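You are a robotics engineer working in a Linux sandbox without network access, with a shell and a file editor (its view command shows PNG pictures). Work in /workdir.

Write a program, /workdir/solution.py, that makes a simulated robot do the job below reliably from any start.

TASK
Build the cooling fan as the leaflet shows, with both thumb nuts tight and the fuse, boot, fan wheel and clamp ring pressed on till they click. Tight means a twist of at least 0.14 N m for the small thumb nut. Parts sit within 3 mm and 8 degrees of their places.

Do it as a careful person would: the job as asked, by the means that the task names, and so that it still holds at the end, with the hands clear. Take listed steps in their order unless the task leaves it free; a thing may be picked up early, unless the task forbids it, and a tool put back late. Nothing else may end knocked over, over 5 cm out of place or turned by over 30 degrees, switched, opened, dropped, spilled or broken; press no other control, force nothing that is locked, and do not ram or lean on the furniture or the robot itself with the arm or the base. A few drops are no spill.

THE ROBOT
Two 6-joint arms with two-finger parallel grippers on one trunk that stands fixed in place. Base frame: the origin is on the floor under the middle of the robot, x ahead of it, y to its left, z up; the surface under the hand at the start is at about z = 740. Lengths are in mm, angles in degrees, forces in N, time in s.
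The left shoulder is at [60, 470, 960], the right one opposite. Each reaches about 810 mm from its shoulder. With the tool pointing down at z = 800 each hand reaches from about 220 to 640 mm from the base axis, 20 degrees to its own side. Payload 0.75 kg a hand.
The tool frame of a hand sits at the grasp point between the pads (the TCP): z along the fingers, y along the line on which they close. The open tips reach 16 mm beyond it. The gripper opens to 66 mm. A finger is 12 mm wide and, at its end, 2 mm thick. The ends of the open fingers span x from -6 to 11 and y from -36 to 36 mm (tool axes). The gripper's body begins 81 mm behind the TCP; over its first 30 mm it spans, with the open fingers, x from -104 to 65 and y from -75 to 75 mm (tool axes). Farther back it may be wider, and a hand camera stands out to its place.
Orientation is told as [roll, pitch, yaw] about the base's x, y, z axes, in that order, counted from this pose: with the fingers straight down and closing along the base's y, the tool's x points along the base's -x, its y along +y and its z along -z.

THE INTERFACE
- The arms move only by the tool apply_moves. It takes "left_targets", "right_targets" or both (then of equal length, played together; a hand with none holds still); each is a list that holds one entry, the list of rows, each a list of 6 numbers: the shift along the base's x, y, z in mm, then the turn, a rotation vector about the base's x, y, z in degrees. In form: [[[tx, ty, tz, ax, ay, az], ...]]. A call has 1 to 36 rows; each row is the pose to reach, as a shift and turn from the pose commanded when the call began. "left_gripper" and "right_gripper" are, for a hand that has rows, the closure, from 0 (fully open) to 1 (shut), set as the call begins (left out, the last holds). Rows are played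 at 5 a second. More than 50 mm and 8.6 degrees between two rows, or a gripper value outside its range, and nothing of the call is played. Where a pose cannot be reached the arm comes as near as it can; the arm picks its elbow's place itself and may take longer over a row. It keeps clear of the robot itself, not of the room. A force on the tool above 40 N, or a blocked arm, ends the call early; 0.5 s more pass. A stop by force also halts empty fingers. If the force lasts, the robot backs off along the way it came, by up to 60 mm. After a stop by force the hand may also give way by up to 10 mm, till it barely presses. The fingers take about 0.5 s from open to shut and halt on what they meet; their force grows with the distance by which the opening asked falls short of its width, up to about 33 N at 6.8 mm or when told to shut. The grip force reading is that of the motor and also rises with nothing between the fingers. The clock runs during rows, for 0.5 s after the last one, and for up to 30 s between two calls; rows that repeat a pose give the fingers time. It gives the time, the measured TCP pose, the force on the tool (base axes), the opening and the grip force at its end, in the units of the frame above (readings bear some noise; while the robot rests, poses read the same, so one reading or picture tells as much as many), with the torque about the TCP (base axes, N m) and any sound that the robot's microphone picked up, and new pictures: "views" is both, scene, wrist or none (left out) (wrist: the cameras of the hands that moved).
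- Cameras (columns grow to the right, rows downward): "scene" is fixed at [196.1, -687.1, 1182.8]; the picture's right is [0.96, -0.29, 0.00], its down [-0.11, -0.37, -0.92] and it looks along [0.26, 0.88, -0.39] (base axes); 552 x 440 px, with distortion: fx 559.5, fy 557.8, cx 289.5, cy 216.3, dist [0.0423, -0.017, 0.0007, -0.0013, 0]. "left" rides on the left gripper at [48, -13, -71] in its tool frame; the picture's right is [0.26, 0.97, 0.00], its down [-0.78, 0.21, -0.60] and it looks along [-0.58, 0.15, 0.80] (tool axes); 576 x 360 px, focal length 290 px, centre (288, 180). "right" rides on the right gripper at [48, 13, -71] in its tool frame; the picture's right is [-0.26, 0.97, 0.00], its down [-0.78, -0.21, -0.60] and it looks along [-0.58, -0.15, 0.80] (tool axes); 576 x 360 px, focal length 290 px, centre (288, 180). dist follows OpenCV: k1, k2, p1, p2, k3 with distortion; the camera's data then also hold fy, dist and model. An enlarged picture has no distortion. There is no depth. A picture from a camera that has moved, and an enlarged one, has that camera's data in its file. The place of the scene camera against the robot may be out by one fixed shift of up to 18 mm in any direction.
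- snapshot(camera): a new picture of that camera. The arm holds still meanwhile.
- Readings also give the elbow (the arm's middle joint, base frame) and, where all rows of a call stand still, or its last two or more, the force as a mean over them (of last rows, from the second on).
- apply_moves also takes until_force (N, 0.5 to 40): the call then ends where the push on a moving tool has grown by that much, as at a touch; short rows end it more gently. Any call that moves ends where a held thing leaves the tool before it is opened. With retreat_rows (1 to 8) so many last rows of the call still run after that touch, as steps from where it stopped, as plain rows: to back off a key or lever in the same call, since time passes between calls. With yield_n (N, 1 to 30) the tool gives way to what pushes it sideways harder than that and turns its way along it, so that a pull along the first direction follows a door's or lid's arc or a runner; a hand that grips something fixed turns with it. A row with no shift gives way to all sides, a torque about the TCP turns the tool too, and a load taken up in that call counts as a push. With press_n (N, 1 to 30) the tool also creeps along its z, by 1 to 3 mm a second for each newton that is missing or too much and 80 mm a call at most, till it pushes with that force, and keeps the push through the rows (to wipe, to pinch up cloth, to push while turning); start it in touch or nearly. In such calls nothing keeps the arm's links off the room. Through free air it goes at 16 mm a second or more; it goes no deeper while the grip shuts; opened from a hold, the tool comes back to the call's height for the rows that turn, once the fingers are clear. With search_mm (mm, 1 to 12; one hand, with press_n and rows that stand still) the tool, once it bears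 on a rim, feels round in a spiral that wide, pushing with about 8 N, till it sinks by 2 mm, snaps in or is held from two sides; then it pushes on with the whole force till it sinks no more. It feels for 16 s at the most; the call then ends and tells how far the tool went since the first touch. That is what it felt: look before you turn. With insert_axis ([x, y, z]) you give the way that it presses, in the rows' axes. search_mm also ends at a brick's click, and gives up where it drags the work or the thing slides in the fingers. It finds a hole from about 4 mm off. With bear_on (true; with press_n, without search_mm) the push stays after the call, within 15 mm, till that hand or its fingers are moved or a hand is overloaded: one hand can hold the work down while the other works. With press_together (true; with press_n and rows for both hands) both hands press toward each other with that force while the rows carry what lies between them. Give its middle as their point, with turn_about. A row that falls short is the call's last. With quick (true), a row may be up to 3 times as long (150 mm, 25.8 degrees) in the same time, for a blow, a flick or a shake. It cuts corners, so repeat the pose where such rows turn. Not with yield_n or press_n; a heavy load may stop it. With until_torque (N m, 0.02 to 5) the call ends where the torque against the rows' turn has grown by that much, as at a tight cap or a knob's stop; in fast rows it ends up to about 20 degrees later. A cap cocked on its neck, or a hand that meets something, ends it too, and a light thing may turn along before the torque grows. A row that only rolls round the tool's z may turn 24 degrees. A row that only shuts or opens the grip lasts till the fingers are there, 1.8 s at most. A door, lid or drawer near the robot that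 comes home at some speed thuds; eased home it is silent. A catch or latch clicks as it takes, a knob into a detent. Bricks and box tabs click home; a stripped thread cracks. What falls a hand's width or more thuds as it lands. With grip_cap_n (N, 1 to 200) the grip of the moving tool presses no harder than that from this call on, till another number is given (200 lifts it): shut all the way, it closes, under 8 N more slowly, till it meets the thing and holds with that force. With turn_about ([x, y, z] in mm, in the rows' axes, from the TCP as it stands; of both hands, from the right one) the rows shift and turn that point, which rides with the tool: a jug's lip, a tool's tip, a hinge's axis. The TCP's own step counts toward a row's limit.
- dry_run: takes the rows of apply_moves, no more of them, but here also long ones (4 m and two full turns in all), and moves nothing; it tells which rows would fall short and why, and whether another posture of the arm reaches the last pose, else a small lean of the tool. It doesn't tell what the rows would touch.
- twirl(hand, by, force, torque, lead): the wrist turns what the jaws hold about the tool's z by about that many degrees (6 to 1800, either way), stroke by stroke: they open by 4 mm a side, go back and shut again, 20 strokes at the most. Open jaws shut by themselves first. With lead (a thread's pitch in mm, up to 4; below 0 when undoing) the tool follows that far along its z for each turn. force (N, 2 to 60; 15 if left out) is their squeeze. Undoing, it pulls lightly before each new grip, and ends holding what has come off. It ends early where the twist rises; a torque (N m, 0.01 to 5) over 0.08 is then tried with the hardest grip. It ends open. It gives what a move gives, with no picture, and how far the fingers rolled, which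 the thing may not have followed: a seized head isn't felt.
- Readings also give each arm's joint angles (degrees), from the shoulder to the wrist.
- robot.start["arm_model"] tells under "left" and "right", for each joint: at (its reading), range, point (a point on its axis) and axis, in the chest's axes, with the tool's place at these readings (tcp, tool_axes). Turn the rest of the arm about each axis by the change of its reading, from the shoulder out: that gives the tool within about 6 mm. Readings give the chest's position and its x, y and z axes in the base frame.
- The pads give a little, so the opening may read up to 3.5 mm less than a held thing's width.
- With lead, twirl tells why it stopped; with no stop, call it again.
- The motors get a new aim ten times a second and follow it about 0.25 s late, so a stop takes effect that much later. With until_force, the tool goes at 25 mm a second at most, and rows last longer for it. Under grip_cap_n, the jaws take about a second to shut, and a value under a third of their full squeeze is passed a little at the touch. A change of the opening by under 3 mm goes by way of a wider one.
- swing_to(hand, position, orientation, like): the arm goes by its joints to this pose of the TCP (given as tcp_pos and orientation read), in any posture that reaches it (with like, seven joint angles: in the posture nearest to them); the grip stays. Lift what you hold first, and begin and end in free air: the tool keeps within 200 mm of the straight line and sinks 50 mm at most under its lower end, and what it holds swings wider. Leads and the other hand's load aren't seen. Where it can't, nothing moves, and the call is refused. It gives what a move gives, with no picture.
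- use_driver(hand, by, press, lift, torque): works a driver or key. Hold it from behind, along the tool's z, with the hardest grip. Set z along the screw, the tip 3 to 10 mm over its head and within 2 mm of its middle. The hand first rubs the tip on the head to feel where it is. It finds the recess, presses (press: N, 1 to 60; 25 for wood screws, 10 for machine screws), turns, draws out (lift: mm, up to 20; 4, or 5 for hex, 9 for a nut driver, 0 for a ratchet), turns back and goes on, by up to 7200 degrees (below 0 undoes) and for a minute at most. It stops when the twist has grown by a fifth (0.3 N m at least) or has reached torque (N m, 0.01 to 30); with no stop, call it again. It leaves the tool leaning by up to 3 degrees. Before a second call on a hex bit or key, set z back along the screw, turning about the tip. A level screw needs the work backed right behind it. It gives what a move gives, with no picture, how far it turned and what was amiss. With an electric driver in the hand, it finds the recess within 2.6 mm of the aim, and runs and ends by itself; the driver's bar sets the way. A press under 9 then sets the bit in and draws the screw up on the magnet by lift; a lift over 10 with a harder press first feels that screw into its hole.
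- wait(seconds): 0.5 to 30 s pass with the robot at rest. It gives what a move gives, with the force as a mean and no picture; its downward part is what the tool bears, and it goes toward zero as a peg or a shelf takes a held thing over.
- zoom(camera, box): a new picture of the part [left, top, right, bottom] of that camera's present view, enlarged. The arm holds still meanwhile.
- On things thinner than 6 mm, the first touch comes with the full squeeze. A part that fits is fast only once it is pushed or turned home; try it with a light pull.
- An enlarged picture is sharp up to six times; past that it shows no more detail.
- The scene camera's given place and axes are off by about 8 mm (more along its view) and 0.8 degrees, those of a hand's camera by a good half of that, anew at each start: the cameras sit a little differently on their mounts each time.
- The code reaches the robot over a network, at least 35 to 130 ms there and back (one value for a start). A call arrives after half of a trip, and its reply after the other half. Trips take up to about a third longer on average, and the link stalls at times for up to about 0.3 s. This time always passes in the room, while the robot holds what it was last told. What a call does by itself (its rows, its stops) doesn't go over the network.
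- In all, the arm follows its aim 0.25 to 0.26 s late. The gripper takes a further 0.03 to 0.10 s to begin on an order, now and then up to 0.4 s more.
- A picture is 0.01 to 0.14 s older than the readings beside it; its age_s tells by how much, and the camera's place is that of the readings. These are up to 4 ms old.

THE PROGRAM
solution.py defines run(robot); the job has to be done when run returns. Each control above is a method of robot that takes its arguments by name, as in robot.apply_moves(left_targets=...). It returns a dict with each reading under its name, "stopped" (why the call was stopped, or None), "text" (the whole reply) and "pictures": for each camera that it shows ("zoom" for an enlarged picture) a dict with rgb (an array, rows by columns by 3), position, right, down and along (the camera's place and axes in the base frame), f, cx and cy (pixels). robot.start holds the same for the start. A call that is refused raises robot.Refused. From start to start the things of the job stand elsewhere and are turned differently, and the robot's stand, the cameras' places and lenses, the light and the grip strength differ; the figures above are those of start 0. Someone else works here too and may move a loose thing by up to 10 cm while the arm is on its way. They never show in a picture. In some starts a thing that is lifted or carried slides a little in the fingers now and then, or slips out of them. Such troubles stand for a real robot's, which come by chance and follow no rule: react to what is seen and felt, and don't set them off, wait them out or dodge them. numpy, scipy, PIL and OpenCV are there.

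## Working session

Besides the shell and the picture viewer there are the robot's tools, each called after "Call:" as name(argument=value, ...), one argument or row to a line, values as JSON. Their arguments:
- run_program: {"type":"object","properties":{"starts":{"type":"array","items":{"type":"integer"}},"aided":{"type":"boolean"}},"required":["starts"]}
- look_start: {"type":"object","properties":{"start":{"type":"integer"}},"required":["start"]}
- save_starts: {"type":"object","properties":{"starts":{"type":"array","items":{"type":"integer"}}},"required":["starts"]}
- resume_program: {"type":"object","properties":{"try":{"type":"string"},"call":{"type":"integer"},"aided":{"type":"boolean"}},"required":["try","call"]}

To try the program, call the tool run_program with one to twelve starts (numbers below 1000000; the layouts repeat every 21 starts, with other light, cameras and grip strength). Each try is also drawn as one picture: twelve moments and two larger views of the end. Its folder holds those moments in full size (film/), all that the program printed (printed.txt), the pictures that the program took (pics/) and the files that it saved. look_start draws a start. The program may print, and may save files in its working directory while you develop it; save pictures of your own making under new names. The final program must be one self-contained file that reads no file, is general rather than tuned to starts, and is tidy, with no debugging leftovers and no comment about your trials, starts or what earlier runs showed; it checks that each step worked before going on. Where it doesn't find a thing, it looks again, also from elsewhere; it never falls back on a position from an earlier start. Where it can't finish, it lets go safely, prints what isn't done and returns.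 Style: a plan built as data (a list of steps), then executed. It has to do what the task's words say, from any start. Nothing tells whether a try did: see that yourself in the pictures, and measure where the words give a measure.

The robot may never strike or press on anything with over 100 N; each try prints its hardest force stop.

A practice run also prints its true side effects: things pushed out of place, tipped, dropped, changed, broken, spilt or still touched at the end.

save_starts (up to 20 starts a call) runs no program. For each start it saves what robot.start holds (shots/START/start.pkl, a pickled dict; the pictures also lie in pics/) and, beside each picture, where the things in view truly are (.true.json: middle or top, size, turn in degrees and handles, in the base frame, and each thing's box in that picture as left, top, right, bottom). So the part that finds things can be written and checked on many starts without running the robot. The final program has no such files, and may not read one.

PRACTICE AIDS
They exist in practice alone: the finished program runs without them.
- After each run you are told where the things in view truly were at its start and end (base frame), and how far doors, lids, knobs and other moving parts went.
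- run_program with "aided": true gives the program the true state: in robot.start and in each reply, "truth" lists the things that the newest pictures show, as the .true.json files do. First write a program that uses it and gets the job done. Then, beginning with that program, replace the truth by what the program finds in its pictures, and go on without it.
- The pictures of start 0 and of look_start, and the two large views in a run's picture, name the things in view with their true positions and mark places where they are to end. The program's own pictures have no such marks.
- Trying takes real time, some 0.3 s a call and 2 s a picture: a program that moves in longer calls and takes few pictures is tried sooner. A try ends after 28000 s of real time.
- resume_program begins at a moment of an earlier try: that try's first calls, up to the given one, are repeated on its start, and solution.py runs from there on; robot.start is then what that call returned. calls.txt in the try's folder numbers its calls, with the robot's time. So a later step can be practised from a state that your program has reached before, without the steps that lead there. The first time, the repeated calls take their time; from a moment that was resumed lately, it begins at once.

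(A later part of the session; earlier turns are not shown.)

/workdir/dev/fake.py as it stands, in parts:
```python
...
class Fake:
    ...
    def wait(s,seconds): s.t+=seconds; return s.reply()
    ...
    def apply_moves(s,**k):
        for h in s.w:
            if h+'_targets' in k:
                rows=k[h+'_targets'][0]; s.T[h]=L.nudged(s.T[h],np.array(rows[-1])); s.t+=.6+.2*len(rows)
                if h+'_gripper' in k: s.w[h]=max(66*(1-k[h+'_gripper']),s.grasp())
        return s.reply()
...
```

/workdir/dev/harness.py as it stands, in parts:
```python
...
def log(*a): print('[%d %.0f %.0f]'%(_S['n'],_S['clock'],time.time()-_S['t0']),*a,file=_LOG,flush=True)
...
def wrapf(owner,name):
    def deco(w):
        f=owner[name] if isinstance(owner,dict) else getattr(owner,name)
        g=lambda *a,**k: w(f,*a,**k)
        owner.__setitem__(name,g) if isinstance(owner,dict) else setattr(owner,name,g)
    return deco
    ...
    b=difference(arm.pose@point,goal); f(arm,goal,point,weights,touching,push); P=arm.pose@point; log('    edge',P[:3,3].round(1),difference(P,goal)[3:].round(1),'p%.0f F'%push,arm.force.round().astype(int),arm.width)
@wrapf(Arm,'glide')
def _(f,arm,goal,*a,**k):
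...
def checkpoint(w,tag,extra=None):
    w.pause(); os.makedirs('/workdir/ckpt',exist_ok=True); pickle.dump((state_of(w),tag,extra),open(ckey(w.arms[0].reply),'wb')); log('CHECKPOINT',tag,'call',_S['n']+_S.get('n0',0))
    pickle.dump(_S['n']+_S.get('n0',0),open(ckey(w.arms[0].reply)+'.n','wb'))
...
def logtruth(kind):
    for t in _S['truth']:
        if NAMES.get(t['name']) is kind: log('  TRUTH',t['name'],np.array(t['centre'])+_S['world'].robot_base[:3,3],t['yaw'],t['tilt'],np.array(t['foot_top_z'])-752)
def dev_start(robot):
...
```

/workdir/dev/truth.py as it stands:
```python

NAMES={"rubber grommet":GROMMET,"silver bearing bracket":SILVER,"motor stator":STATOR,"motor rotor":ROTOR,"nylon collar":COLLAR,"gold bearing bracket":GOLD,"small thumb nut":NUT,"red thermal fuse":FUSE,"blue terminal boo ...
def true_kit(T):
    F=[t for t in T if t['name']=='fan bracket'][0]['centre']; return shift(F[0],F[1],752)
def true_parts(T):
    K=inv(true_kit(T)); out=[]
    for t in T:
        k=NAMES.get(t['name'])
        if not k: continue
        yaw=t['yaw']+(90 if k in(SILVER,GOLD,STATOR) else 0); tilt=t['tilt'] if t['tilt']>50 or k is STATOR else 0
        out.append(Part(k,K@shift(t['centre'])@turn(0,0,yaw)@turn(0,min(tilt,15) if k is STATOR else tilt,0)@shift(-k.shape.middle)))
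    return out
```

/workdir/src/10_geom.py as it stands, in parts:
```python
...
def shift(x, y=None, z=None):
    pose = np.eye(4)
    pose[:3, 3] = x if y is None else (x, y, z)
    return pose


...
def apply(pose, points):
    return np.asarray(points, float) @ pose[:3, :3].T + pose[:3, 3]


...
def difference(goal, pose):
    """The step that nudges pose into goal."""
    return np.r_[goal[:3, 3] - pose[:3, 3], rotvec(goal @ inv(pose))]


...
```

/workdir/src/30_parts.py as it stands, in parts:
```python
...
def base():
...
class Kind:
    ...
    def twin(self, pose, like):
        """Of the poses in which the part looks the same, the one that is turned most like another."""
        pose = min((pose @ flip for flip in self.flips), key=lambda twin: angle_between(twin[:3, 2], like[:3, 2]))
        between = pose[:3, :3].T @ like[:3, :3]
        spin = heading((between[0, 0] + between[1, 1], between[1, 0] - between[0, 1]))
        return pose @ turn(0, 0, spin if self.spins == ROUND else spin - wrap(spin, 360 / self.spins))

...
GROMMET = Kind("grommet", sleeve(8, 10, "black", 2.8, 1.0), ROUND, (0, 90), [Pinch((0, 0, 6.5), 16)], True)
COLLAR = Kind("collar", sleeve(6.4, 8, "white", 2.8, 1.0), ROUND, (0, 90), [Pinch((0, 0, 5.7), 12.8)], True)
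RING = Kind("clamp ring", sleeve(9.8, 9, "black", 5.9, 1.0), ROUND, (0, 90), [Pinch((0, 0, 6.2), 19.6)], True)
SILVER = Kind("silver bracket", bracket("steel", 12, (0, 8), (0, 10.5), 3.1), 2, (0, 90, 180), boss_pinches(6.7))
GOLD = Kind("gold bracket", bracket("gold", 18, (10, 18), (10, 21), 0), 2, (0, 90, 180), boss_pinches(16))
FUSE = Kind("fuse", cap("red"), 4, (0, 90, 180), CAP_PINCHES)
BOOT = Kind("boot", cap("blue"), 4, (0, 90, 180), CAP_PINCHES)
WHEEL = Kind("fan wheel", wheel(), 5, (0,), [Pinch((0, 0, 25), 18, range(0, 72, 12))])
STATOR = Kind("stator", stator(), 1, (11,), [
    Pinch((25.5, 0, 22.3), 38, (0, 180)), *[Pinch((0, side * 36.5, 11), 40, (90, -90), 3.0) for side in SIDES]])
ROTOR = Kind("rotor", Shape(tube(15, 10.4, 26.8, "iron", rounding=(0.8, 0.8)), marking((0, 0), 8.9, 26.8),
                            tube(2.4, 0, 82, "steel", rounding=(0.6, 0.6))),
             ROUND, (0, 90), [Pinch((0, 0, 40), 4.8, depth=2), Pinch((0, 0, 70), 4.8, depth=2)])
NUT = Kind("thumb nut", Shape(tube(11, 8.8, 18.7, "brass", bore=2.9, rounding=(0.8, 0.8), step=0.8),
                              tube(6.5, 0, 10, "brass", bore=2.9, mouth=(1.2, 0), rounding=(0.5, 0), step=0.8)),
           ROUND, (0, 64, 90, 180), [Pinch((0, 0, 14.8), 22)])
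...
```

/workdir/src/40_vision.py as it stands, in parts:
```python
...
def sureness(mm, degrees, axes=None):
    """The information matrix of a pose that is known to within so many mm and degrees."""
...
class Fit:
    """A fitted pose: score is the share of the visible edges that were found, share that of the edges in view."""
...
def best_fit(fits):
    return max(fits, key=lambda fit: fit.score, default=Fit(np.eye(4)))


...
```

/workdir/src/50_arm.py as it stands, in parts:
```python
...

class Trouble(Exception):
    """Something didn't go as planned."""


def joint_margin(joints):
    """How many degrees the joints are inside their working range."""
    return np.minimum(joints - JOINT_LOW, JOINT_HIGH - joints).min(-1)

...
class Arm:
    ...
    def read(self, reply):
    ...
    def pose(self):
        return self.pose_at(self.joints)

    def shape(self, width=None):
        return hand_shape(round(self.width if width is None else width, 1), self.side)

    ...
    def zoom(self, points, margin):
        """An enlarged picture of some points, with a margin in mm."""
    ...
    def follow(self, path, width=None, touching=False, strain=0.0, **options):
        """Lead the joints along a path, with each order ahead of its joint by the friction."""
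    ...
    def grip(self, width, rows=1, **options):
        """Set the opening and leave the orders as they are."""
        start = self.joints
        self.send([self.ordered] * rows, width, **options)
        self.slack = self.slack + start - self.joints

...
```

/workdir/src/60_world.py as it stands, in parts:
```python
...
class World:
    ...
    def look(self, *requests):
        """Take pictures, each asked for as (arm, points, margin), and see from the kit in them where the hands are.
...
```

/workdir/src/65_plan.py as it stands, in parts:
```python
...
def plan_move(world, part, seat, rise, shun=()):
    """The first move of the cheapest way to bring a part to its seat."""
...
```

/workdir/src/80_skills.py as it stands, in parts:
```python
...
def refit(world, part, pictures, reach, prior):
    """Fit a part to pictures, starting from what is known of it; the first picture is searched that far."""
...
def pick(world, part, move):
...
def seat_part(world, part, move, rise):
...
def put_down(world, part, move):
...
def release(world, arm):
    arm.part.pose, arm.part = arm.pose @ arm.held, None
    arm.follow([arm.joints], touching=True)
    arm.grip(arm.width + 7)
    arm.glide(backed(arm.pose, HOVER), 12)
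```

```bash
cd /workdir; grep -v bearings runs/018_start0/log.txt | cut -c1-170 | sed -n '/CHECKPOINT 2/,$p' | head -150
```

```text
[141 144 147] CHECKPOINT 2 call 141
[141 144 148] PLAN silver bracket [-108.  157.    6.] left (0, 0, 6.7) az 46 lean 5 -> [-12.   0.  28.] az -90 lean 5 [-38.  52.  56.  -5.  68.  55.]
[142 147 150]   travel left [-33.  22. 110.   6.  46. -81.] True
[145 148 151]  refit o013 silver bracket sc 0.78 sh 0.90 gr -0.2 [-102.49  157.92   -0.47] tilt [ 0.  -0.1] yaw -43.7 moved [ 5.56  0.88 -0.47  0.09  0.04  0.3 ]
[146 150 152]     glide [-101.38  159.01   37.47] miss [-0.74  0.    0.31 -0.04 -0.12 -0.04] F [-3.6  2.1  1.7]
[148 151 154]  refit o014 silver bracket sc 0.69 sh 0.90 gr 0.1 [-102.6   157.39   -0.91] tilt [ 0.  -0.1] yaw -43.5 moved [-0.11 -0.53 -0.44  0.   -0.01  0.18]
[149 153 155]     glide [-101.07  158.96   22.54] miss [ 0.51  0.2   0.68 -0.   -0.19  0.05] F [-2.9  2.3  3.1]
[150 154 156]     edge [-101.3  156.9    6.7] [-0.1 -0.4  0. ] p0 F [-1  0  2] 33.0
[151 155 156]     edge [-105.9  157.6    3.8] [0.1 0.9 0.2] p0 F [-4  4  1] 33.0
[152 156 157]     edge [-103.7  157.8    4.8] [0.1 0.6 0.2] p0 F [-4  3  2] 33.0
[153 156 158]     edge [-101.7  156.9    6.2] [0.1 0.6 0.2] p0 F [-6  3  1] 33.0
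[154 158 159]   grip 0.0 -> 17.3 32.8 moved [ 0.11  0.51 -0.19  0.22  0.2  -0.08]
[155 159 162]     glide [-99.84 159.12  51.29] miss [-0.14  1.08 -1.58  0.14  0.11 -0.05] F [ 0.1 -0.6 -4.7]
[158 160 164]  refit o015 silver bracket sc 0.65 sh 0.89 gr -1.7 [-105.24  159.02   31.03] tilt [ 2.7 -5. ] yaw -44.4 moved [-0.58  0.54  0.31  4.71  2.43 -0.77]
[158 160 164]   TRUTH silver bearing bracket [-107.  158.   36.] -134.0 0 [30. 42.]
[159 169 172]   travel left [-38.  54.  40.  -5.  87.  53.] True
[160 170 174]   travel right [ 62.  39.  71. -22.  40.  45.] True
[165 171 178]  refit o016 silver bracket sc 0.74 sh 0.90 gr 0.3 [ -8.25  -2.74 103.82] tilt [ 3.7 -1.4] yaw -179.2 moved [-0.59 -0.31 -0.8   1.79  4.7   0.46]
[166 173 179]     edge [-12.5   0.5  97.9] [ 2.3  4.8 -0.2] p0 F [-4  4  0] 17.3
[167 174 180]     edge [-12.2   0.1  92.3] [ 2.2  4.7 -0.5] p0 F [ 0 -2  2] 17.3
[168 175 181]     edge [-12.8   0.5  85.1] [ 2.1  4.2 -0.3] p0 F [13 -9 -1] 17.3
[171 176 183]  refit o017 silver bracket sc 0.71 sh 0.89 gr -0.3 [-13.03   0.03  85.59] tilt [ 3.9 -1. ] yaw -179.9 moved [-0.05 -0.06  0.03 -1.13 -0.46  0.5 ]
[172 177 184]     edge [-12.   -0.1  81.7] [ 1.8  2.5 -0.4] p0 F [11 -8 -1] 17.3
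[173 178 186]     edge [-12.2   0.6  76.8] [ 1.6  2.1 -0.3] p0 F [ 13 -10  -1] 17.3
[174 179 187]     edge [-12.4   0.6  67.3] [1.3 1.5 0.1] p0 F [11 -8 -3] 17.3
[175 180 189]     edge [-12.6   0.4  57.8] [0.8 1.1 0.2] p0 F [ 13 -10  -2] 17.3
[176 181 190]     edge [-12.7   0.   47.3] [0.3 0.3 0.2] p0 F [13 -9 -1] 17.3
[177 182 192]     edge [-12.5   0.3  46. ] [ 0.5  0.3 -0.1] p0 F [-5  3  1] 17.3
[178 182 193]     edge [-12.1   0.1  38.2] [ 0.4  0.  -0.2] p2 F [ 1 -2  3] 17.3
[179 183 194]     edge [-11.6  -0.7  35.4] [ 0.1 -0.3  0.2] p0 F [-3  1  3] 17.3
[180 184 195]     edge [-11.6  -0.7  35.1] [ 0.1 -0.3  0.2] p0 F [-2  0  4] 17.3
[181 185 196]     edge [-12.2   0.2  32. ] [ 0.3 -0.3 -0.4] p2 F [ 1 -2  3] 17.3
[182 186 197]     edge [-12.4   0.3  32.4] [ 0.5 -0.3 -0.2] p0 F [-8  5 -1] 17.3
[183 187 199]     edge [-12.4   0.2  32.4] [ 0.5 -0.3 -0.2] p2 F [-3  2  2] 17.3
[184 187 200]     edge [-12.6   0.3  29. ] [ 0.7 -0.2  0.2] p3 F [-5  3  2] 17.3
[186 189 202]   grip 24.3 -> 24.2 0.1 moved [ 1.23  2.29 -0.7   0.    0.1   0.19]
[187 191 203]     glide [-11.42   0.12  90.76] miss [-0.45  3.46 -2.75  0.32  0.2  -0.14] F [ 1.  -0.6 -4. ]
[191 192 205]  refit o018 silver bracket sc 0.69 sh 0.95 gr 0.3 [-11.91   0.4   28.45] tilt [-1.4  0.1] yaw 179.6 moved [ 0.71  0.06 -0.6  -0.83 -1.19 -0.59]
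[191 192 205]   TRUTH silver bearing bracket [-12.   1.  34.] 90.0 0 [28. 40.]
[192 194 206] CHECKPOINT 3 call 192
[192 194 206] PLAN stator [ 58. 308.  13.] left (25.5, 0, 22.3) az -33 lean 0 -> [-12.   0.  40.] az 0 lean 15 [-41.  48.  61.  10.  60. -43.]
[193 196 207]   travel left [-6. 41. 72. -1. 67. 25.] True
[196 198 210]  refit o019 stator sc 0.45 sh 0.86 gr -4.9 [ 45.34 316.53   6.85] tilt [-3.4  5.2] yaw -26.1 moved [  4.31  -0.87   0.55 -12.27 -16.53   3.13]
[197 201 211]     glide [ 63.43 310.46  62.48] miss [ 1.26 -4.74 -4.62 -0.27  0.59 -0.21] F [ 8.   0.  -3.3]
[200 202 213]  refit o020 stator sc 0.72 sh 0.75 gr -0.0 [ 47.83 313.59  -0.88] tilt [ 0.9 14.7] yaw -28.2 moved [ 2.49 -2.94 -7.72 -9.61  3.77 -3.13]
[201 207 216]     glide [ 70.37 311.48  39.92] miss [ 1.59 -0.65  2.99 -0.03 -0.31  0.03] F [-6.5 -1.   1.3]
[202 208 217]     edge [ 69.9 307.4  23.8] [-0.   0.3 -0.1] p0 F [-7 -1  2] 51.8
[203 209 219]   grip 0.0 -> 37.6 32.6 moved [ 0.19  0.31 -0.1  -0.25  0.13 -0.21]
[204 211 221]     glide [ 70.4  311.15  68.67] miss [-4.18  1.31 -9.78  0.53  1.13 -0.65] F [ 1.5  0.5 -7.7]
[207 212 223]  refit o021 stator sc 0.70 sh 0.75 gr 0.8 [ 42.78 314.92  21.84] tilt [ 2.3 14.5] yaw -29.1 moved [ 0.43 -0.45 -0.58 -0.52  0.13 -0.15]
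[207 212 223]   TRUTH motor stator [ 54. 310.  36.] -120.0 15 [ 3. 68.]
[208 218 229]   travel left [-41.  44.  55.   9.  69. -41.] True
[209 222 233]   travel right [ 32.  41.  64.  40.  62. -74.] True
[214 223 236]  refit o022 stator sc 0.52 sh 0.81 gr 4.2 [-14.38  -1.97 104.94] tilt [-0.4  1.4] yaw -0.4 moved [-0.3   0.24 -0.48 -0.56  0.24 -0.18]
[215 225 237]     edge [-14.   -0.3  98.8] [-0.7 -0.2 -0.3] p0 F [-5  5 -2] 37.6
[216 226 237]     edge [-12.4   0.7  92.7] [-0.4 -0.4  0.3] p0 F [-5  6 -3] 37.6
[217 227 238]     edge [-13.3   0.2  90.4] [-0.4 -0.   0.3] p0 F [-6  6 -2] 37.6
[220 228 240]  refit o023 stator sc 0.56 sh 0.78 gr -0.9 [-13.7    0.06  90.7 ] tilt [-0.3 -0.1] yaw 0.5 moved [-0.48 -0.44  1.37  0.48 -0.23  0.27]
[221 229 241]     edge [-13.4   0.   87.3] [ 0.3 -0.3  0.2] p0 F [-7  6 -2] 37.6
[222 230 242]     edge [-13.8   0.3  86.4] [ 0.4 -0.2  0.2] p0 F [-8  6 -2] 37.6
[223 231 243]     edge [-12.9  -0.2  85.5] [ 0.4 -0.3 -0.3] p0 F [-8  7 -2] 37.6
[224 232 244]     edge [-9.3 -1.7 85.9] [ 0.1 -1.2  0. ] p0 F [ 0  0 -2] 37.6
[225 233 245]     edge [-10.9   0.2  85.4] [ 0.5 -0.7  0.8] p0 F [-4  4 -1] 37.6
[226 233 246]     edge [-12.    1.6  84.8] [ 1.  -0.5  0.6] p0 F [-8  6  0] 37.6
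[227 234 248]     edge [-13.8   0.7  78. ] [ 1.   0.4 -0.2] p2 F [-2  3 -2] 37.6
[228 235 249]     edge [-12.7  -0.8  72.7] [ 0.6 -0.2 -0.2] p0 F [ 0 -1  0] 37.6
[229 236 251]     edge [-12.   -0.7  66.1] [ 0.6 -0.9 -0.3] p0 F [ 2 -3  9] 37.8
[230 237 252]     edge [-11.3  -0.9  65.2] [ 0.4 -1.8 -0.4] p0 F [-1 -1 12] 37.6
[231 238 254]     edge [-11.6  -1.2  65. ] [-0.2 -1.2 -0.4] p2 F [-8  6  9] 37.6
[232 238 255]     edge [-11.6  -1.3  64.9] [-0.3 -1.  -0.4] p3 F [-3  2 14] 37.6
[233 239 256]     edge [-11.7  -1.3  64.7] [-0.3 -0.8 -0.4] p6 F [-9  7 16] 37.6
[235 242 260]   grip 44.6 -> 44.6 0.2 moved [ 0.01  0.1   0.1  -0.    0.    0.  ]
[236 243 261]     glide [  7.51  -0.94 142.74] miss [ 0.32  1.24 -1.73  0.2   0.57  0.2 ] F [ 1.4 -0.5 -3.6]
[240 244 263]  refit o024 stator sc 0.27 sh 0.99 gr 1.2 [-11.59   0.72  68.53] tilt [0.4 1. ] yaw -1.0 moved [ 0.08  2.    3.81 -0.68  1.15 -0.62]
[240 244 263]   TRUTH motor stator [ 4.  0. 51.] -90.0 0 [32. 71.]
[241 246 264] CHECKPOINT 4 call 241
[241 246 264] PLAN rotor [107.  92.  41.] left (0, 0, 70) az -30 lean 15 -> [-12.   0.  30.] az -30 lean 15 [-40.  39.  71.   2.  55. -10.]
[242 248 265]   travel left [-25.  48.  50.  -2.  66.   7.] True
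[245 250 268]  refit o025 rotor sc 0.73 sh 0.81 gr -1.5 [107.8   90.43   0.05] tilt [0.1 0.3] yaw -176.2 moved [ 0.76 -1.57  0.05 -0.28  0.09  8.82]
[246 252 269]     glide [106.33  91.8   99.43] miss [-0.09 -4.12  1.99 -0.23 -0.38 -0.06] F [-4.2  1.8  1.2]
[248 253 270]  refit o026 rotor sc 0.72 sh 0.92 gr -3.6 [108.21  90.86  -0.36] tilt [ 0.1 -0.1] yaw -177.1 moved [ 0.41  0.43 -0.41  0.4  -0.01 -0.93]
[249 255 271]     glide [108.36  90.66  84.64] miss [ 2.26  2.28  2.58  0.57 -0.81 -0.2 ] F [ 0.7 -0.3  2.6]
[250 256 272]     edge [106.4  90.3  64.2] [-0.2  0.7  0.1] p0 F [-10   4   1] 18.9
[251 256 272]     edge [106.8  91.9  66.9] [ 0.5  0.8 -0.1] p0 F [-4  2  0] 18.9
[252 257 273]     edge [109.   90.1  67.7] [0.1 0.5 0. ] p0 F [-10   4   0] 18.9
[253 258 276]   grip 0.0 -> 3.8 33.3 moved [ 0.35 -0.29  0.09 -0.19  0.24  0.03]
[254 260 278]     glide [109.45  89.74 113.26] miss [ -1.25   0.66 -11.12   0.34   0.87  -0.08] F [ 1.8 -1.3 -4.6]
[257 261 280]  refit o027 rotor sc 0.72 sh 0.88 gr -1.2 [105.05  91.22  21.49] tilt [ 2.7 -0.4] yaw -29.4 moved [-0.68 -0.02 -1.61  0.33  1.97  0.78]
[257 261 280]   TRUTH motor rotor [105.  92.  63.] 175.0 1 [ 22. 104.]
[259 270 288]   travel left [-40.  35.  69.   3.  60.  -9.] True
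[263 272 291]  refit o028 rotor sc 0.71 sh 0.92 gr -1.0 [-12.21  -0.79  84.56] tilt [-2.5  0.7] yaw -30.3 moved [-0.22  0.24  1.81 -0.3  -1.79 -0.33]
[264 273 292]     edge [-13.5   0.6  76. ] [-0.1 -1.9  0.2] p0 F [-5  5 -1] 3.8
[265 274 293]     edge [-12.8   1.2  70. ] [ 0.2 -1.9  0.2] p0 F [0 2 1] 3.8
[266 275 294]     edge [-11.4  -0.5  66.7] [-0.1 -2.1  0.8] p0 F [2 0 2] 3.8
[267 276 295]     edge [-11.6   0.3  64.8] [ 0.1 -1.9  0.8] p0 F [1 0 0] 3.8
[270 277 297]  refit o029 rotor sc 0.73 sh 0.78 gr -3.1 [-11.61   0.6   64.42] tilt [-1.7 -0.5] yaw -29.9 moved [ 0.1   0.07 -0.33  0.13  0.34 -0.35]
[271 279 299]     edge [-14.1  -0.3  60.8] [ 0.2 -0.9  0.4] p0 F [-3  3  0] 3.8
[272 280 299]     edge [-12.2  -1.2  60.1] [ 0.  -1.4 -0.1] p0 F [-1  1  0] 3.8
[273 280 300]     edge [-11.7   0.2  59.8] [ 0.3 -1.4  0.4] p0 F [0 0 1] 3.8
[274 281 301]     edge [-13.6   3.1  56. ] [ 0.9 -0.9  0.4] p0 F [-6  5 -1] 3.8
[275 282 302]     edge [-14.6   0.4  51.3] [ 0.8 -0.4  0.1] p0 F [-6  5 -2] 3.8
[276 283 303]     edge [-13.2   0.5  43.3] [ 1.2 -0.3 -0. ] p0 F [-6  4  2] 3.8
[277 284 305]     edge [-12.3   0.8  34.9] [ 1.6 -0.2 -0. ] p0 F [-2  2  1] 3.8
[278 285 307]     edge [-12.3   0.3  30.4] [ 1.3 -0.3  0.2] p0 F [2 0 2] 3.8
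[280 287 316]   grip 10.8 -> 10.9 0.2 moved [ 0.21  0.2   0.11  0.08 -0.05 -0.07]
[281 289 317]     glide [-16.2    0.56 153.  ] miss [-2.76  1.19 -5.81  0.29  1.24  0.1 ] F [ 2.  -1.  -3.8]
[285 290 319]  refit o030 rotor sc 0.62 sh 0.36 gr 0.2 [-12.35  -0.53  29.38] tilt [-0.1  0.2] yaw -29.0 moved [-0.   -0.78 -1.02 -1.43  0.16 -0.04]
[285 290 319]   TRUTH motor rotor [-12.   0.  71.] 177.0 1 [ 30. 112.]
[286 292 320] CHECKPOINT 5 call 286
[286 292 339] Traceback (most recent call last):
  File "solution.py", line 1693, in run
    m=plan_move(w,p,w.base@shift(at),rise); pick(w,p,m); logtruth(k)
  File "solution.py", line 1614, in <lambda>
    g=lambda *a,**k: w(f,*a,**k)
                     ~^^^^^^^^^^
  File "solution.py", line 1649, in _
    m=f(world,part,*a,**k); p,q=m.start@m.hold.pose,m.end@m.hold.pose
  File "solution.py", line 1387, in plan_move
    raise Trouble(f"there is no way to take the {kind.name}")
<run_path>.Trouble: there is no way to take the collar
```

```bash
cd /workdir; grep -v bearings runs/018_start8/log.txt | cut -c1-170 | sed -n '/CHECKPOINT 1/,$p' | head -70
```

```text
[88 89 84] CHECKPOINT 1 call 88
[88 89 84] PLAN grommet [107.   8.   5.] left (0, 0, 6.5) az -45 lean 40 -> [-12. -32.  18.] az -14 lean 40 [-57.  57.  61.  47.  38. -72.]
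[89 91 86]   travel left [-38.  58.  53.  -7.  27.  13.] True
[92 92 88]  refit o007 grommet sc 0.84 sh 1.00 gr 1.7 [107.7    9.67   0.6 ] tilt [ 0. -0.] yaw -2.5 moved [0.73 1.67 0.6  0.01 0.01 0.47]
[93 94 89]     glide [99.34 18.03 36.22] miss [-0.68 -2.82  0.66  0.12 -0.45 -0.16] F [-9.4  7.6  2.3]
[95 96 91]  refit o008 grommet sc 0.83 sh 1.00 gr 2.4 [107.11  10.07   0.88] tilt [-0.2  0.1] yaw -5.9 moved [-0.59  0.41  0.28 -0.11 -0.17 -3.33]
[96 97 92]     glide [102.2   14.97  22.85] miss [-0.39 -2.03  0.3   0.11  0.51 -0.43] F [-9.7  7.6  2.3]
[97 98 93]     edge [106.7  10.6   7.9] [ 0.5  0.5 -0.2] p0 F [-8  7  3] 30.0
[98 99 94]   grip 0.0 -> 14.6 19.4 moved [ 1.37 -0.52  1.03 -0.19 -0.5   0.31]
[99 101 96]     glide [104.15  14.05  53.22] miss [ -1.91   2.14 -10.32   0.52   0.64   0.04] F [10.7 -8.5 -5.1]
[102 102 99]  refit o009 grommet sc 0.85 sh 0.87 gr 1.0 [106.1   12.75  23.85] tilt [ 1. -1.] yaw -40.5 moved [ 0.29 -0.29  1.49  0.77  0.66  4.23]
[102 102 99]   TRUTH rubber grommet [-12.  32.  23.] -156.0 0 [18. 28.]
[102 102 99]   TRUTH rubber grommet [106.  11.  28.] -4.0 0 [23. 33.]
[103 106 103]   travel right [  8. -25. 118.   0.  70.   0.] True
[104 110 108]   travel left [-56.  48.  61.  37.  42. -57.] True
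[105 113 111]   travel right [ 24.  39.  73.  41.  67. -91.] True
[110 114 116]  refit o010 grommet sc 0.77 sh 0.87 gr -1.1 [-10.43 -35.18 108.58] tilt [-1.   1.7] yaw -15.4 moved [-0.28  0.31  0.14 -0.92 -0.33 -0.24]
[111 116 117]     edge [-12.9 -33.  104.4] [-0.7 -0.3 -0.5] p0 F [-1  2  1] 14.6
[112 116 117]     edge [-13.  -31.3 100.9] [-0.4 -0.3 -0.1] p0 F [ 1 -2  2] 14.6
[113 117 118]     edge [-12.1 -33.9 100.2] [-1.  -0.7 -0.5] p0 F [1 0 2] 14.6
[114 118 119]     edge [-13.5 -29.6  92.3] [-0.2 -0.1  0.2] p2 F [0 2 2] 14.6
[115 119 120]     edge [-12.6 -33.5  92. ] [-1.1 -0.6 -0.5] p0 F [ 1 -1  2] 14.6
[116 120 121]     edge [-13.4 -29.6  87.1] [-0.6 -0.6  0.1] p2 F [0 1 1] 14.6
[120 121 125]  refit o011 grommet sc 0.73 sh 0.90 gr 0.2 [-14.13 -29.23  85.16] tilt [-0.7 -0.4] yaw -15.7 moved [-0.36  0.14  0.16  0.74  0.06 -0.32]
[121 122 126]     edge [-12.4 -31.8  87. ] [-0.5 -0.7  0.5] p0 F [-3  5  1] 14.6
[122 123 127]     edge [-12.2 -31.3  85.3] [-0.2 -0.8 -0. ] p0 F [-4  6  2] 14.6
[123 124 128]     edge [-12.  -32.1  84.4] [-0.1 -0.8 -0.2] p0 F [-3  5  1] 14.6
[124 125 129]     edge [-12.2 -32.1  83.6] [-0.  -0.7 -0.2] p0 F [-3  7  1] 14.6
[125 126 130]     edge [-12.1 -32.1  83.4] [-0.  -0.7 -0.3] p0 F [-3  5  1] 14.6
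[126 126 131]     edge [-12.7 -31.3  79.4] [ 0.2 -0.4 -0.2] p2 F [-4  6  0] 14.6
[127 127 132]     edge [-12.1 -31.4  78.2] [ 0.1 -0.4  0.1] p0 F [-4  7  1] 14.6
[128 128 133]     edge [-11.7 -30.9  69.8] [ 0.5 -0.2  0.3] p0 F [-4  7  2] 14.6
[129 129 134]     edge [-11.3 -31.9  67.3] [ 0.6 -0.4  0.1] p0 F [-12  13   9] 14.6
[130 130 135]     edge [-12.4 -31.2  55.3] [0.6 0.3 0.2] p2 F [ 1 -1  2] 14.6
[131 130 137]     edge [-12.  -31.6  44.9] [0.6 0.2 0.1] p0 F [-1  1  2] 14.6
[132 131 137]     edge [-12.7 -31.   33.4] [0.8 0.2 0.1] p0 F [-3  3  2] 14.6
[133 132 139]     edge [-11.4 -31.6  26.5] [ 0.6 -0.1  0. ] p0 F [-5  5  6] 14.6
[134 133 140]     edge [-11.1 -31.7  25.6] [ 0.7 -0.5  0. ] p0 F [-10  12  13] 14.6
[135 134 142]     edge [-11.6 -31.6  18.2] [0.5 0.  0.1] p2 F [-2  3  9] 14.6
[137 136 145]    TEXT apply_moves ['stops so far: 1, the hardest at 40 N', 'stopped in row 1 (left hand): the force on the tool passed its limit at 40 N (the readings are
[137 136 145] Traceback (most recent call last):
  File "solution.py", line 1696, in run
    seat_part(w,p,m,rise)
    ~~~~~~~~~^^^^^^^^^^^^
  File "solution.py", line 1553, in seat_part
    release(world, arm)
    ~~~~~~~^^^^^^^^^^^^
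  File "solution.py", line 1570, in release
    arm.grip(arm.width + 7)
    ~~~~~~~~^^^^^^^^^^^^^^^
  File "solution.py", line 1614, in <lambda>
    g=lambda *a,**k: w(f,*a,**k)
                     ~^^^^^^^^^^
  File "solution.py", line 1643, in _
    b=arm.pose; f(arm,width,*a,**k); log('  grip %.1f ->'%width,arm.width,arm.reply[arm.name+'_grasp_force'],'moved',difference(arm.pose,b))
                ~^^^^^^^^^^^^^^^^^^
  File "solution.py", line 1002, in grip
    self.send([self.ordered] * rows, width, **options)
    ~~~~~~~~~^^^^^^^^^^^^^^^^^^^^^^^^^^^^^^^^^^^^^^^^^
  File "solution.py", line 952, in send
    raise Trouble(f"the {self.name} arm was stopped: {self.reply['stopped'] or 'out of reach'}")
<run_path>.Trouble: the left arm was stopped: stopped in row 1 (left hand): the force on the tool passed its limit at 40 N (the readings are from after the stop); the com
```

View /workdir/runs/018_start0/film.png

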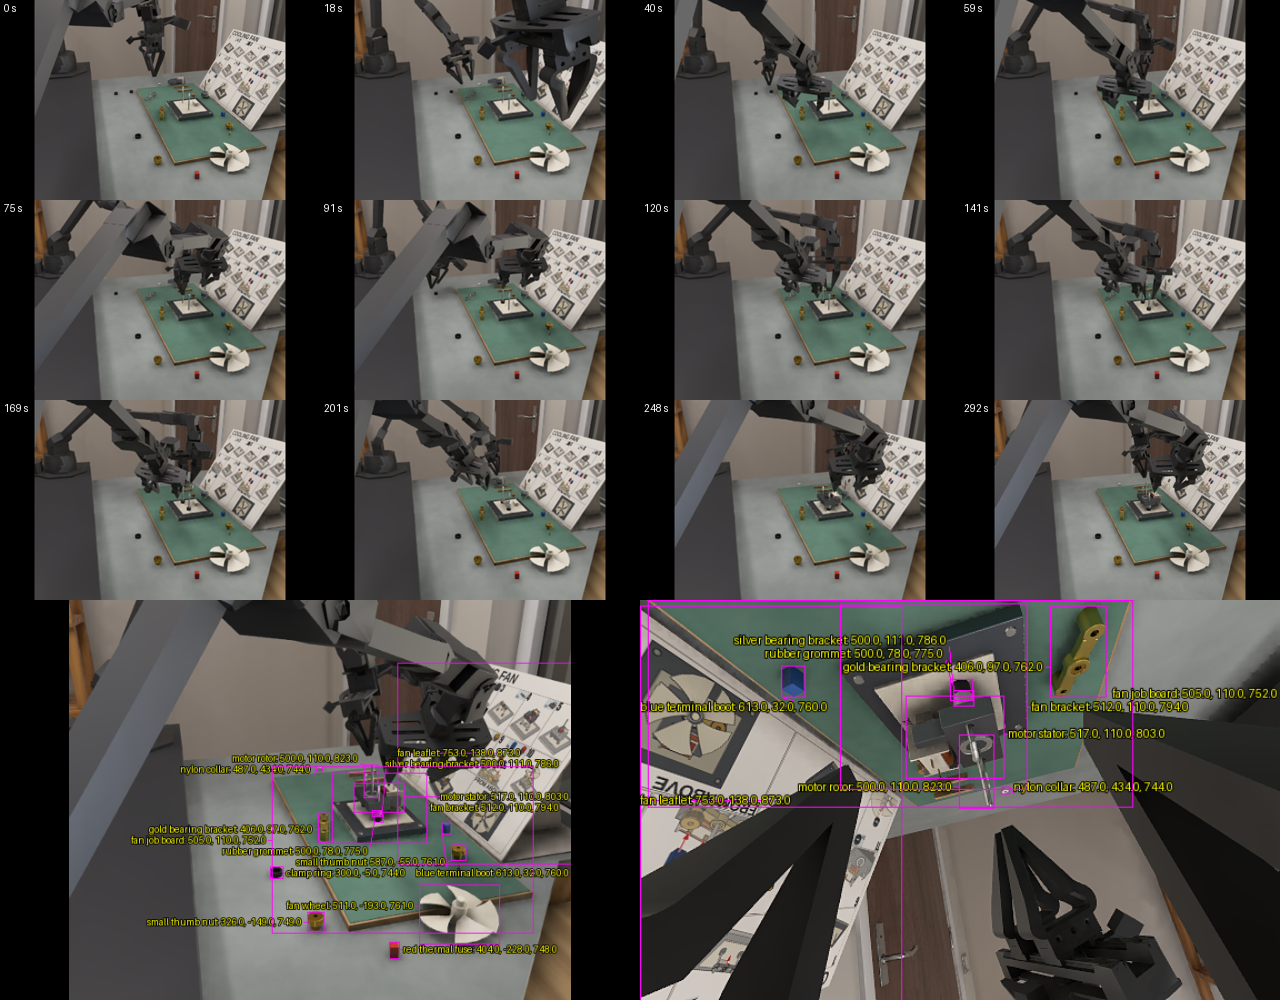

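```bash
cd /workdir; ls runs/018_start8 runs/018_start8/film; tail -8 runs/018_start8/calls.txt | cut -c1-400
```

```text
runs/018_start8:
calls.txt
film
film.png
log.txt
o
pics
printed.txt
solution.py

runs/018_start8/film:
00_0s.png
01_12s.png
02_23s.png
03_34s.png
04_46s.png
05_58s.png
06_75s.png
07_86s.png
08_97s.png
09_113s.png
10_126s.png
11_136s.png
130 129.7 s apply_moves
131 130.5 s apply_moves
132 131.3 s apply_moves
133 132.2 s apply_moves
134 133.0 s apply_moves
135 133.8 s apply_moves
136 134.6 s apply_moves
137 135.5 s apply_moves
```

View /workdir/runs/018_start8/film.png

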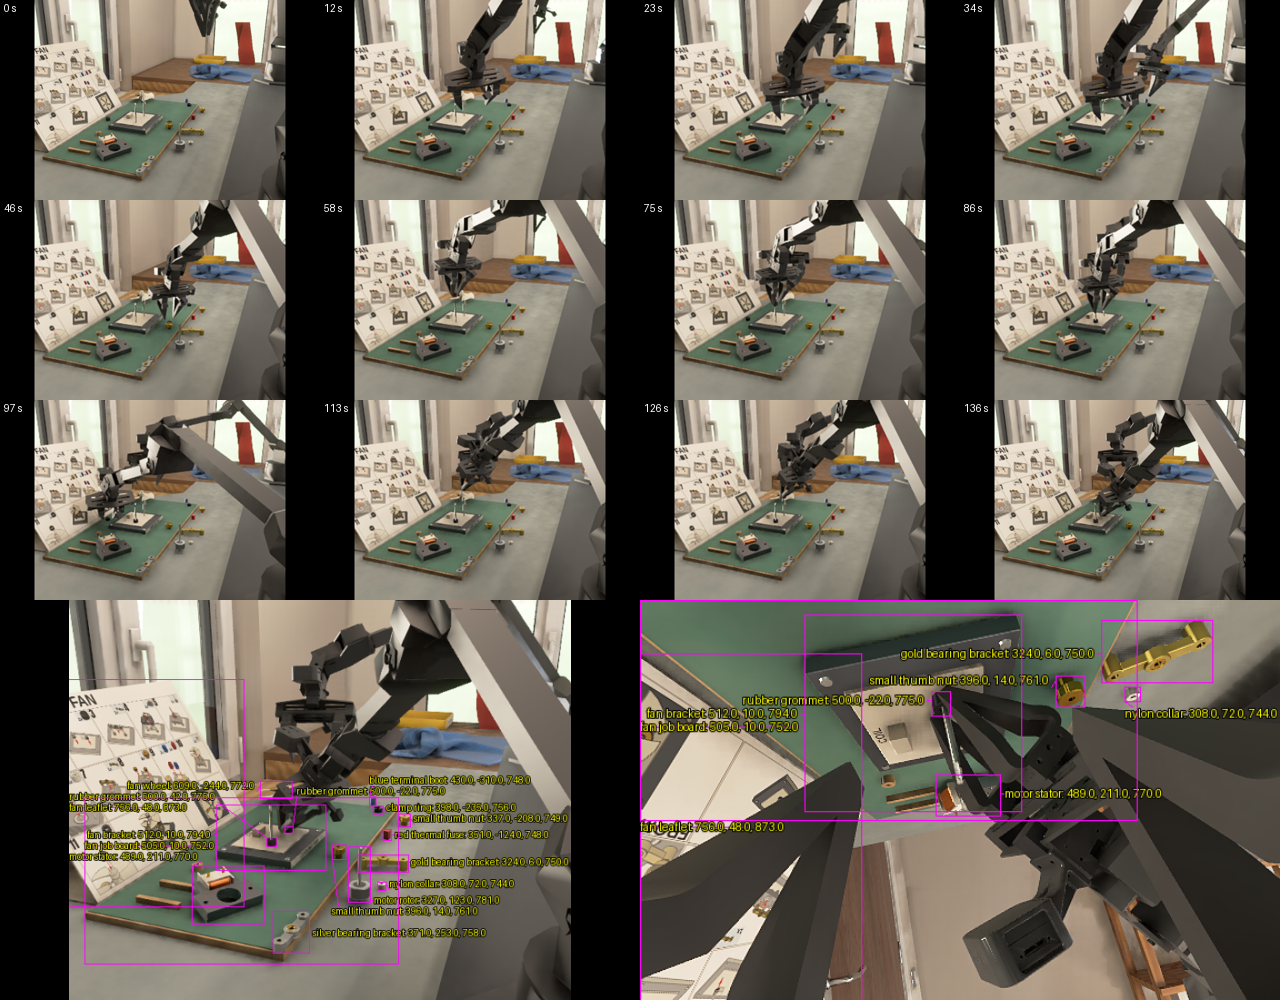

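```bash
cd /workdir; cat > solution.py <<'EOF'
import numpy as np
def run(robot):
    def p(r): print(r['clock'],r['left_tcp_pos'],r['left_orientation'],r['left_wrist_force'],r['left_torque'],r['left_gripper_width'],r['left_grasp_force'],r['left_joint angles'],r.get('stopped'))
    p(robot.start)
    p(robot.wait(seconds=0.5))
    robot.zoom(camera='right',box=[230,50,390,150])
    p(robot.apply_moves(left_targets=[[[0,0,0,0,0,0]]],left_gripper=1-21.6/66))
    robot.zoom(camera='right',box=[230,50,390,150])
    p(robot.wait(seconds=0.5))
EOF
```

```text
(no output)
```

Call:
resume_program(
  try="018_start8",
  call=136,
  aided=true,
)

```text
start 8: the program ran to its end; ended at 138 s after 5 calls; force stops 0; side effects: fan bracket is still touched; picture: runs/019_start8/film.png
truly, at the start (base frame, mm): rubber grommet middle [407.0, -23.0, 757.0], turned -171.0 degrees; rubber grommet middle [619.0, 18.0, 757.0], turned -3.0 degrees; silver bearing bracket middle [371.0, 253.0, 758.0], turned -92.0 degrees; motor stator middle [489.0, 211.0, 770.0], turned -122.0 degrees; motor rotor middle [327.0, 123.0, 781.0], turned 159.0 degrees; nylon collar middle [308.0, 72.0, 744.0], turned 127.0 degrees; gold bearing bracket middle [324.0, 6.0, 750.0], turned -163.0 degrees; small thumb nut middle [396.0, 14.0, 761.0], turned -88.0 degrees; small thumb nut middle [337.0, -208.0, 749.0], turned 99.0 degrees; red thermal fuse middle [351.0, -124.0, 748.0], turned -12.0 degrees; blue terminal boot middle [430.0, -310.0, 748.0], turned -54.0 degrees; fan wheel middle [609.0, -244.0, 772.0], turned -84.0 degrees; clamp ring middle [398.0, -235.0, 756.0], turned -24.0 degrees; fan bracket middle [512.0, 10.0, 794.0], turned -90.0 degrees; fan job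 board middle [505.0, 10.0, 752.0], turned -90.0 degrees
truly, at the end (base frame, mm): rubber grommet middle [500.0, 42.0, 775.0], turned -156.0 degrees; rubber grommet middle [500.0, -22.0, 775.0], turned 22.0 degrees; silver bearing bracket middle [371.0, 253.0, 758.0], turned -92.0 degrees; motor stator middle [489.0, 211.0, 770.0], turned -122.0 degrees; motor rotor middle [327.0, 123.0, 781.0], turned 159.0 degrees; nylon collar middle [308.0, 72.0, 744.0], turned 127.0 degrees; gold bearing bracket middle [324.0, 6.0, 750.0], turned -163.0 degrees; small thumb nut middle [396.0, 14.0, 761.0], turned -88.0 degrees; small thumb nut middle [337.0, -208.0, 749.0], turned 99.0 degrees; red thermal fuse middle [351.0, -124.0, 748.0], turned -12.0 degrees; blue terminal boot middle [430.0, -310.0, 748.0], turned -54.0 degrees; fan wheel middle [609.0, -244.0, 772.0], turned -84.0 degrees; clamp ring middle [398.0, -235.0, 756.0], turned -24.0 degrees; fan bracket middle [512.0, 10.0, 794.0], turned -90.0 degrees; fan job board middle [505.0, 10.0, 752.0], turned -90.0 degrees; fan leaflet middle [756.0, 48.0, 873.0], turned -89.0 degrees
134.6 [491.3, -29.4, 790.5] [2.1, -41.4, -21.9] [-4.9, 7.7, 6.3] [-0.06, -0.02, -0.04] 14.6 20.1 [56.2, 56.4, 0.0, 60.6, -43.1, 36.1, 64.6] None
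135.7 [491.4, -29.4, 790.5] [2.1, -41.4, -21.9] [-5.4, 7.4, 6.7] [-0.07, -0.05, -0.07] 14.6 19.8 [56.2, 56.4, 0.0, 60.6, -43.1, 36.1, 64.5] None
136.8 [491.9, -30.3, 790.4] [1.9, -41.8, -21.9] [-3.8, 5.9, 5.3] [-0.16, -0.08, -0.14] 21.5 0.1 [56.2, 56.5, 0.0, 60.7, -43.7, 35.6, 65.2] None
138.1 [492.0, -30.3, 790.4] [1.9, -41.8, -21.8] [-4.2, 5.9, 4.7] [-0.12, -0.04, -0.17] 21.5 0.0 [56.2, 56.5, 0.0, 60.7, -43.7, 35.6, 65.2] None
```

```bash
cd /workdir
python - <<'EOF'
import re
p='src/50_arm.py'; s=open(p).read()
s=s.replace('''class Trouble(Exception):
    """Something didn't go as planned."""
''','''class Trouble(Exception):
    """Something didn't go as planned."""


class Stopped(Trouble):
    """The robot cut a move short."""
''')
s=s.replace('''raise Trouble(f"the {self.name} arm was stopped''','''raise Stopped(f"the {self.name} arm was stopped''')
open(p,'w').write(s)
p='src/80_skills.py'; s=open(p).read()
s=s.replace('''    arm.follow([arm.joints], touching=True)
    arm.grip(arm.width + 7)
''','''    opening = arm.width + 7
    for _ in range(3):
        with contextlib.suppress(Stopped):
            arm.follow([arm.joints], touching=True)
            arm.grip(opening)
            break
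''')
s+='''
def check_seat(world, arm, part, seat):
    """See where a part has come to rest. Gives how far that is from its seat."""
    seat = part.kind.twin(seat, part.pose)
    cloud = np.vstack([part.cloud, apply(seat, part.shape.cloud)])
    starts = [shift(0, 0, z) @ seat for z in np.arange(0, max(part.pose[2, 3] - seat[2, 3], 0) + 5, 5)]
    part.pose = seat
    pictures = world.look((arm.other, cloud, 8), (arm, cloud, 8))
    part.pose = best_fit(refit(world, part, pictures, 3, Fit(start, information=sureness((0.7, 0.7, 4), 2))) for start in starts).pose
    return difference(part.pose, seat)
'''
open(p,'w').write(s)
p='src/10_geom.py'; s=open(p).read(); s='import contextlib\n'+s; open(p,'w').write(s)
p='dev/harness.py'; s=open(p).read()
s=s.replace('''@wrapf(Arm,'glide')''','''_REC=open('rec.pkl','wb')
@wrapf(Arm,'follow')
def _(f,arm,path,width=None,touching=False,strain=0.0,**k):
    b=dict(n=_S['n'],arm=arm.name,q0=arm.joints,o0=arm.ordered,s0=arm.slack,fr=arm.friction,path=np.array(path),touching=touching,strain=strain,part=arm.part and arm.part.kind.name)
    f(arm,path,width,touching,strain,**k); pickle.dump(dict(b,q1=arm.joints,o1=arm.ordered,F=arm.force,T=arm.torque),_REC); _REC.flush()
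@wrapf(Arm,'glide')''')
open(p,'w').write(s)
EOF
cat > dev/x1.py <<'EOF'

SEATS=[(GROMMET,(-12,32,18),67),(GROMMET,(-12,-32,18),67),(SILVER,(-12,0,28),57),(STATOR,(-12,0,40),45),(ROTOR,(-12,0,29.5),30),(COLLAR,(-12,0,56.4),55),(GOLD,(-12,0,56),46),(NUT,(-12,32,74),11),(NUT,(-12,-32,74),11),(FUSE,(26,11,64),7),(BOOT,(26,-11,64),7),(WHEEL,(-12,0,95),18),(RING,(-12,0,125),11)]
LAST=8
def run(robot):
    w,first,extra=dev_start(robot)
    try:
      for i in range(first,LAST):
        k,at,rise=SEATS[i]; p=[p for p in w.parts if p.kind is k and not p.fitted][0]
        while True:
            m=plan_move(w,p,w.base@shift(at),rise); pick(w,p,m); logtruth(k)
            if m.is_last: break
            put_down(w,p,m); logtruth(k); checkpoint(w,i)
        seat_part(w,p,m,rise)
        log('SEATED',check_seat(w,m.arm,p,w.base@shift(at))); logtruth(k)
        checkpoint(w,i+1)
    except Exception: log(traceback.format_exc()); print(traceback.format_exc()[-100:]); checkpoint(w,i)
EOF
./build.sh dev/truth.py dev/harness.py dev/x1.py; timeout 500 python dev/fake.py 7; grep -E "PLAN|Trouble|Error" /tmp/fake/log.txt
```

```text
1723 solution.py
[31 32 3] PLAN grommet [-120.  182.    5.] left (0, 0, 6.5) az 0 lean 25 -> [-12.  32.  18.] az -45 lean 25 [-41.  57.  54.  -3.  45.   6.]
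[79 66 6] PLAN grommet [-77. 131.   5.] left (0, 0, 6.5) az 29 lean 40 -> [-12. -32.  18.] az -45 lean 40 [-45.  59.  56.   0.  26.  -0.]
[128 105 10] PLAN silver bracket [ 43. 302.   2.] left (0, 0, 6.7) az -62 lean 35 -> [-12.   0.  28.] az -80 lean 35 [-36.  62.  44. -31.  51.  59.]
[175 140 13] PLAN stator [-163.   68.   10.] left (25.5, 0, 22.3) az 164 lean 11 -> [-201.  180.    6.] az 179 lean 4 [-44.  27. 108.  -4.  48. -41.]
[202 165 15] PLAN stator [-220.  180.   14.] left (0, 36.5, 11) az 74 lean 36 -> [-12.   0.  40.] az -90 lean 35 [ -31.   59.   49.  -35.   58. -106.]
[249 204 19] PLAN rotor [ 44. 210.  41.] left (0, 0, 40) az -30 lean 30 -> [-12.   0.  30.] az -45 lean 30 [-43.  55.  50.  -2.  45.   3.]
[294 239 24] PLAN collar [-229.  -65.   -8.] left (0, 0, 5.7) az -45 lean 30 -> [-12.   0.  56.] az -30 lean 30 [-46.  56.  49.  11.  46. -21.]
[341 275 27] PLAN gold bracket [-126. -200.   10.] right (0, 0, 16) az 78 lean 40 -> [-12.   0.  56.] az 79 lean 40 [ 36.  59.  46.  36.  50. 119.]
[388 315 31] PLAN thumb nut [ -55. -275.    9.] right (0, 0, 14.8) az -60 lean 45 -> [-12.  32.  74.] az 75 lean 45 [ 39.  59.  45.  37.  43. 124.]
```

```bash
cd /workdir; wc -l solution.py; tail -18 solution.py | cut -c1-160; ls runs | tail -3
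```

```text
1723 solution.py
        a.joints=now; a.feel_friction(); log('friction',a.friction)
    checkpoint(w,0); return w,0,None

SEATS=[(GROMMET,(-12,32,18),67),(GROMMET,(-12,-32,18),67),(SILVER,(-12,0,28),57),(STATOR,(-12,0,40),45),(ROTOR,(-12,0,29.5),30),(COLLAR,(-12,0,56.4),55),(GOLD,(
LAST=8
def run(robot):
    w,first,extra=dev_start(robot)
    try:
      for i in range(first,LAST):
        k,at,rise=SEATS[i]; p=[p for p in w.parts if p.kind is k and not p.fitted][0]
        while True:
            m=plan_move(w,p,w.base@shift(at),rise); pick(w,p,m); logtruth(k)
            if m.is_last: break
            put_down(w,p,m); logtruth(k); checkpoint(w,i)
        seat_part(w,p,m,rise)
        log('SEATED',check_seat(w,m.arm,p,w.base@shift(at))); logtruth(k)
        checkpoint(w,i+1)
    except Exception: log(traceback.format_exc()); print(traceback.format_exc()[-100:]); checkpoint(w,i)
018_start0
018_start8
019_start8
```

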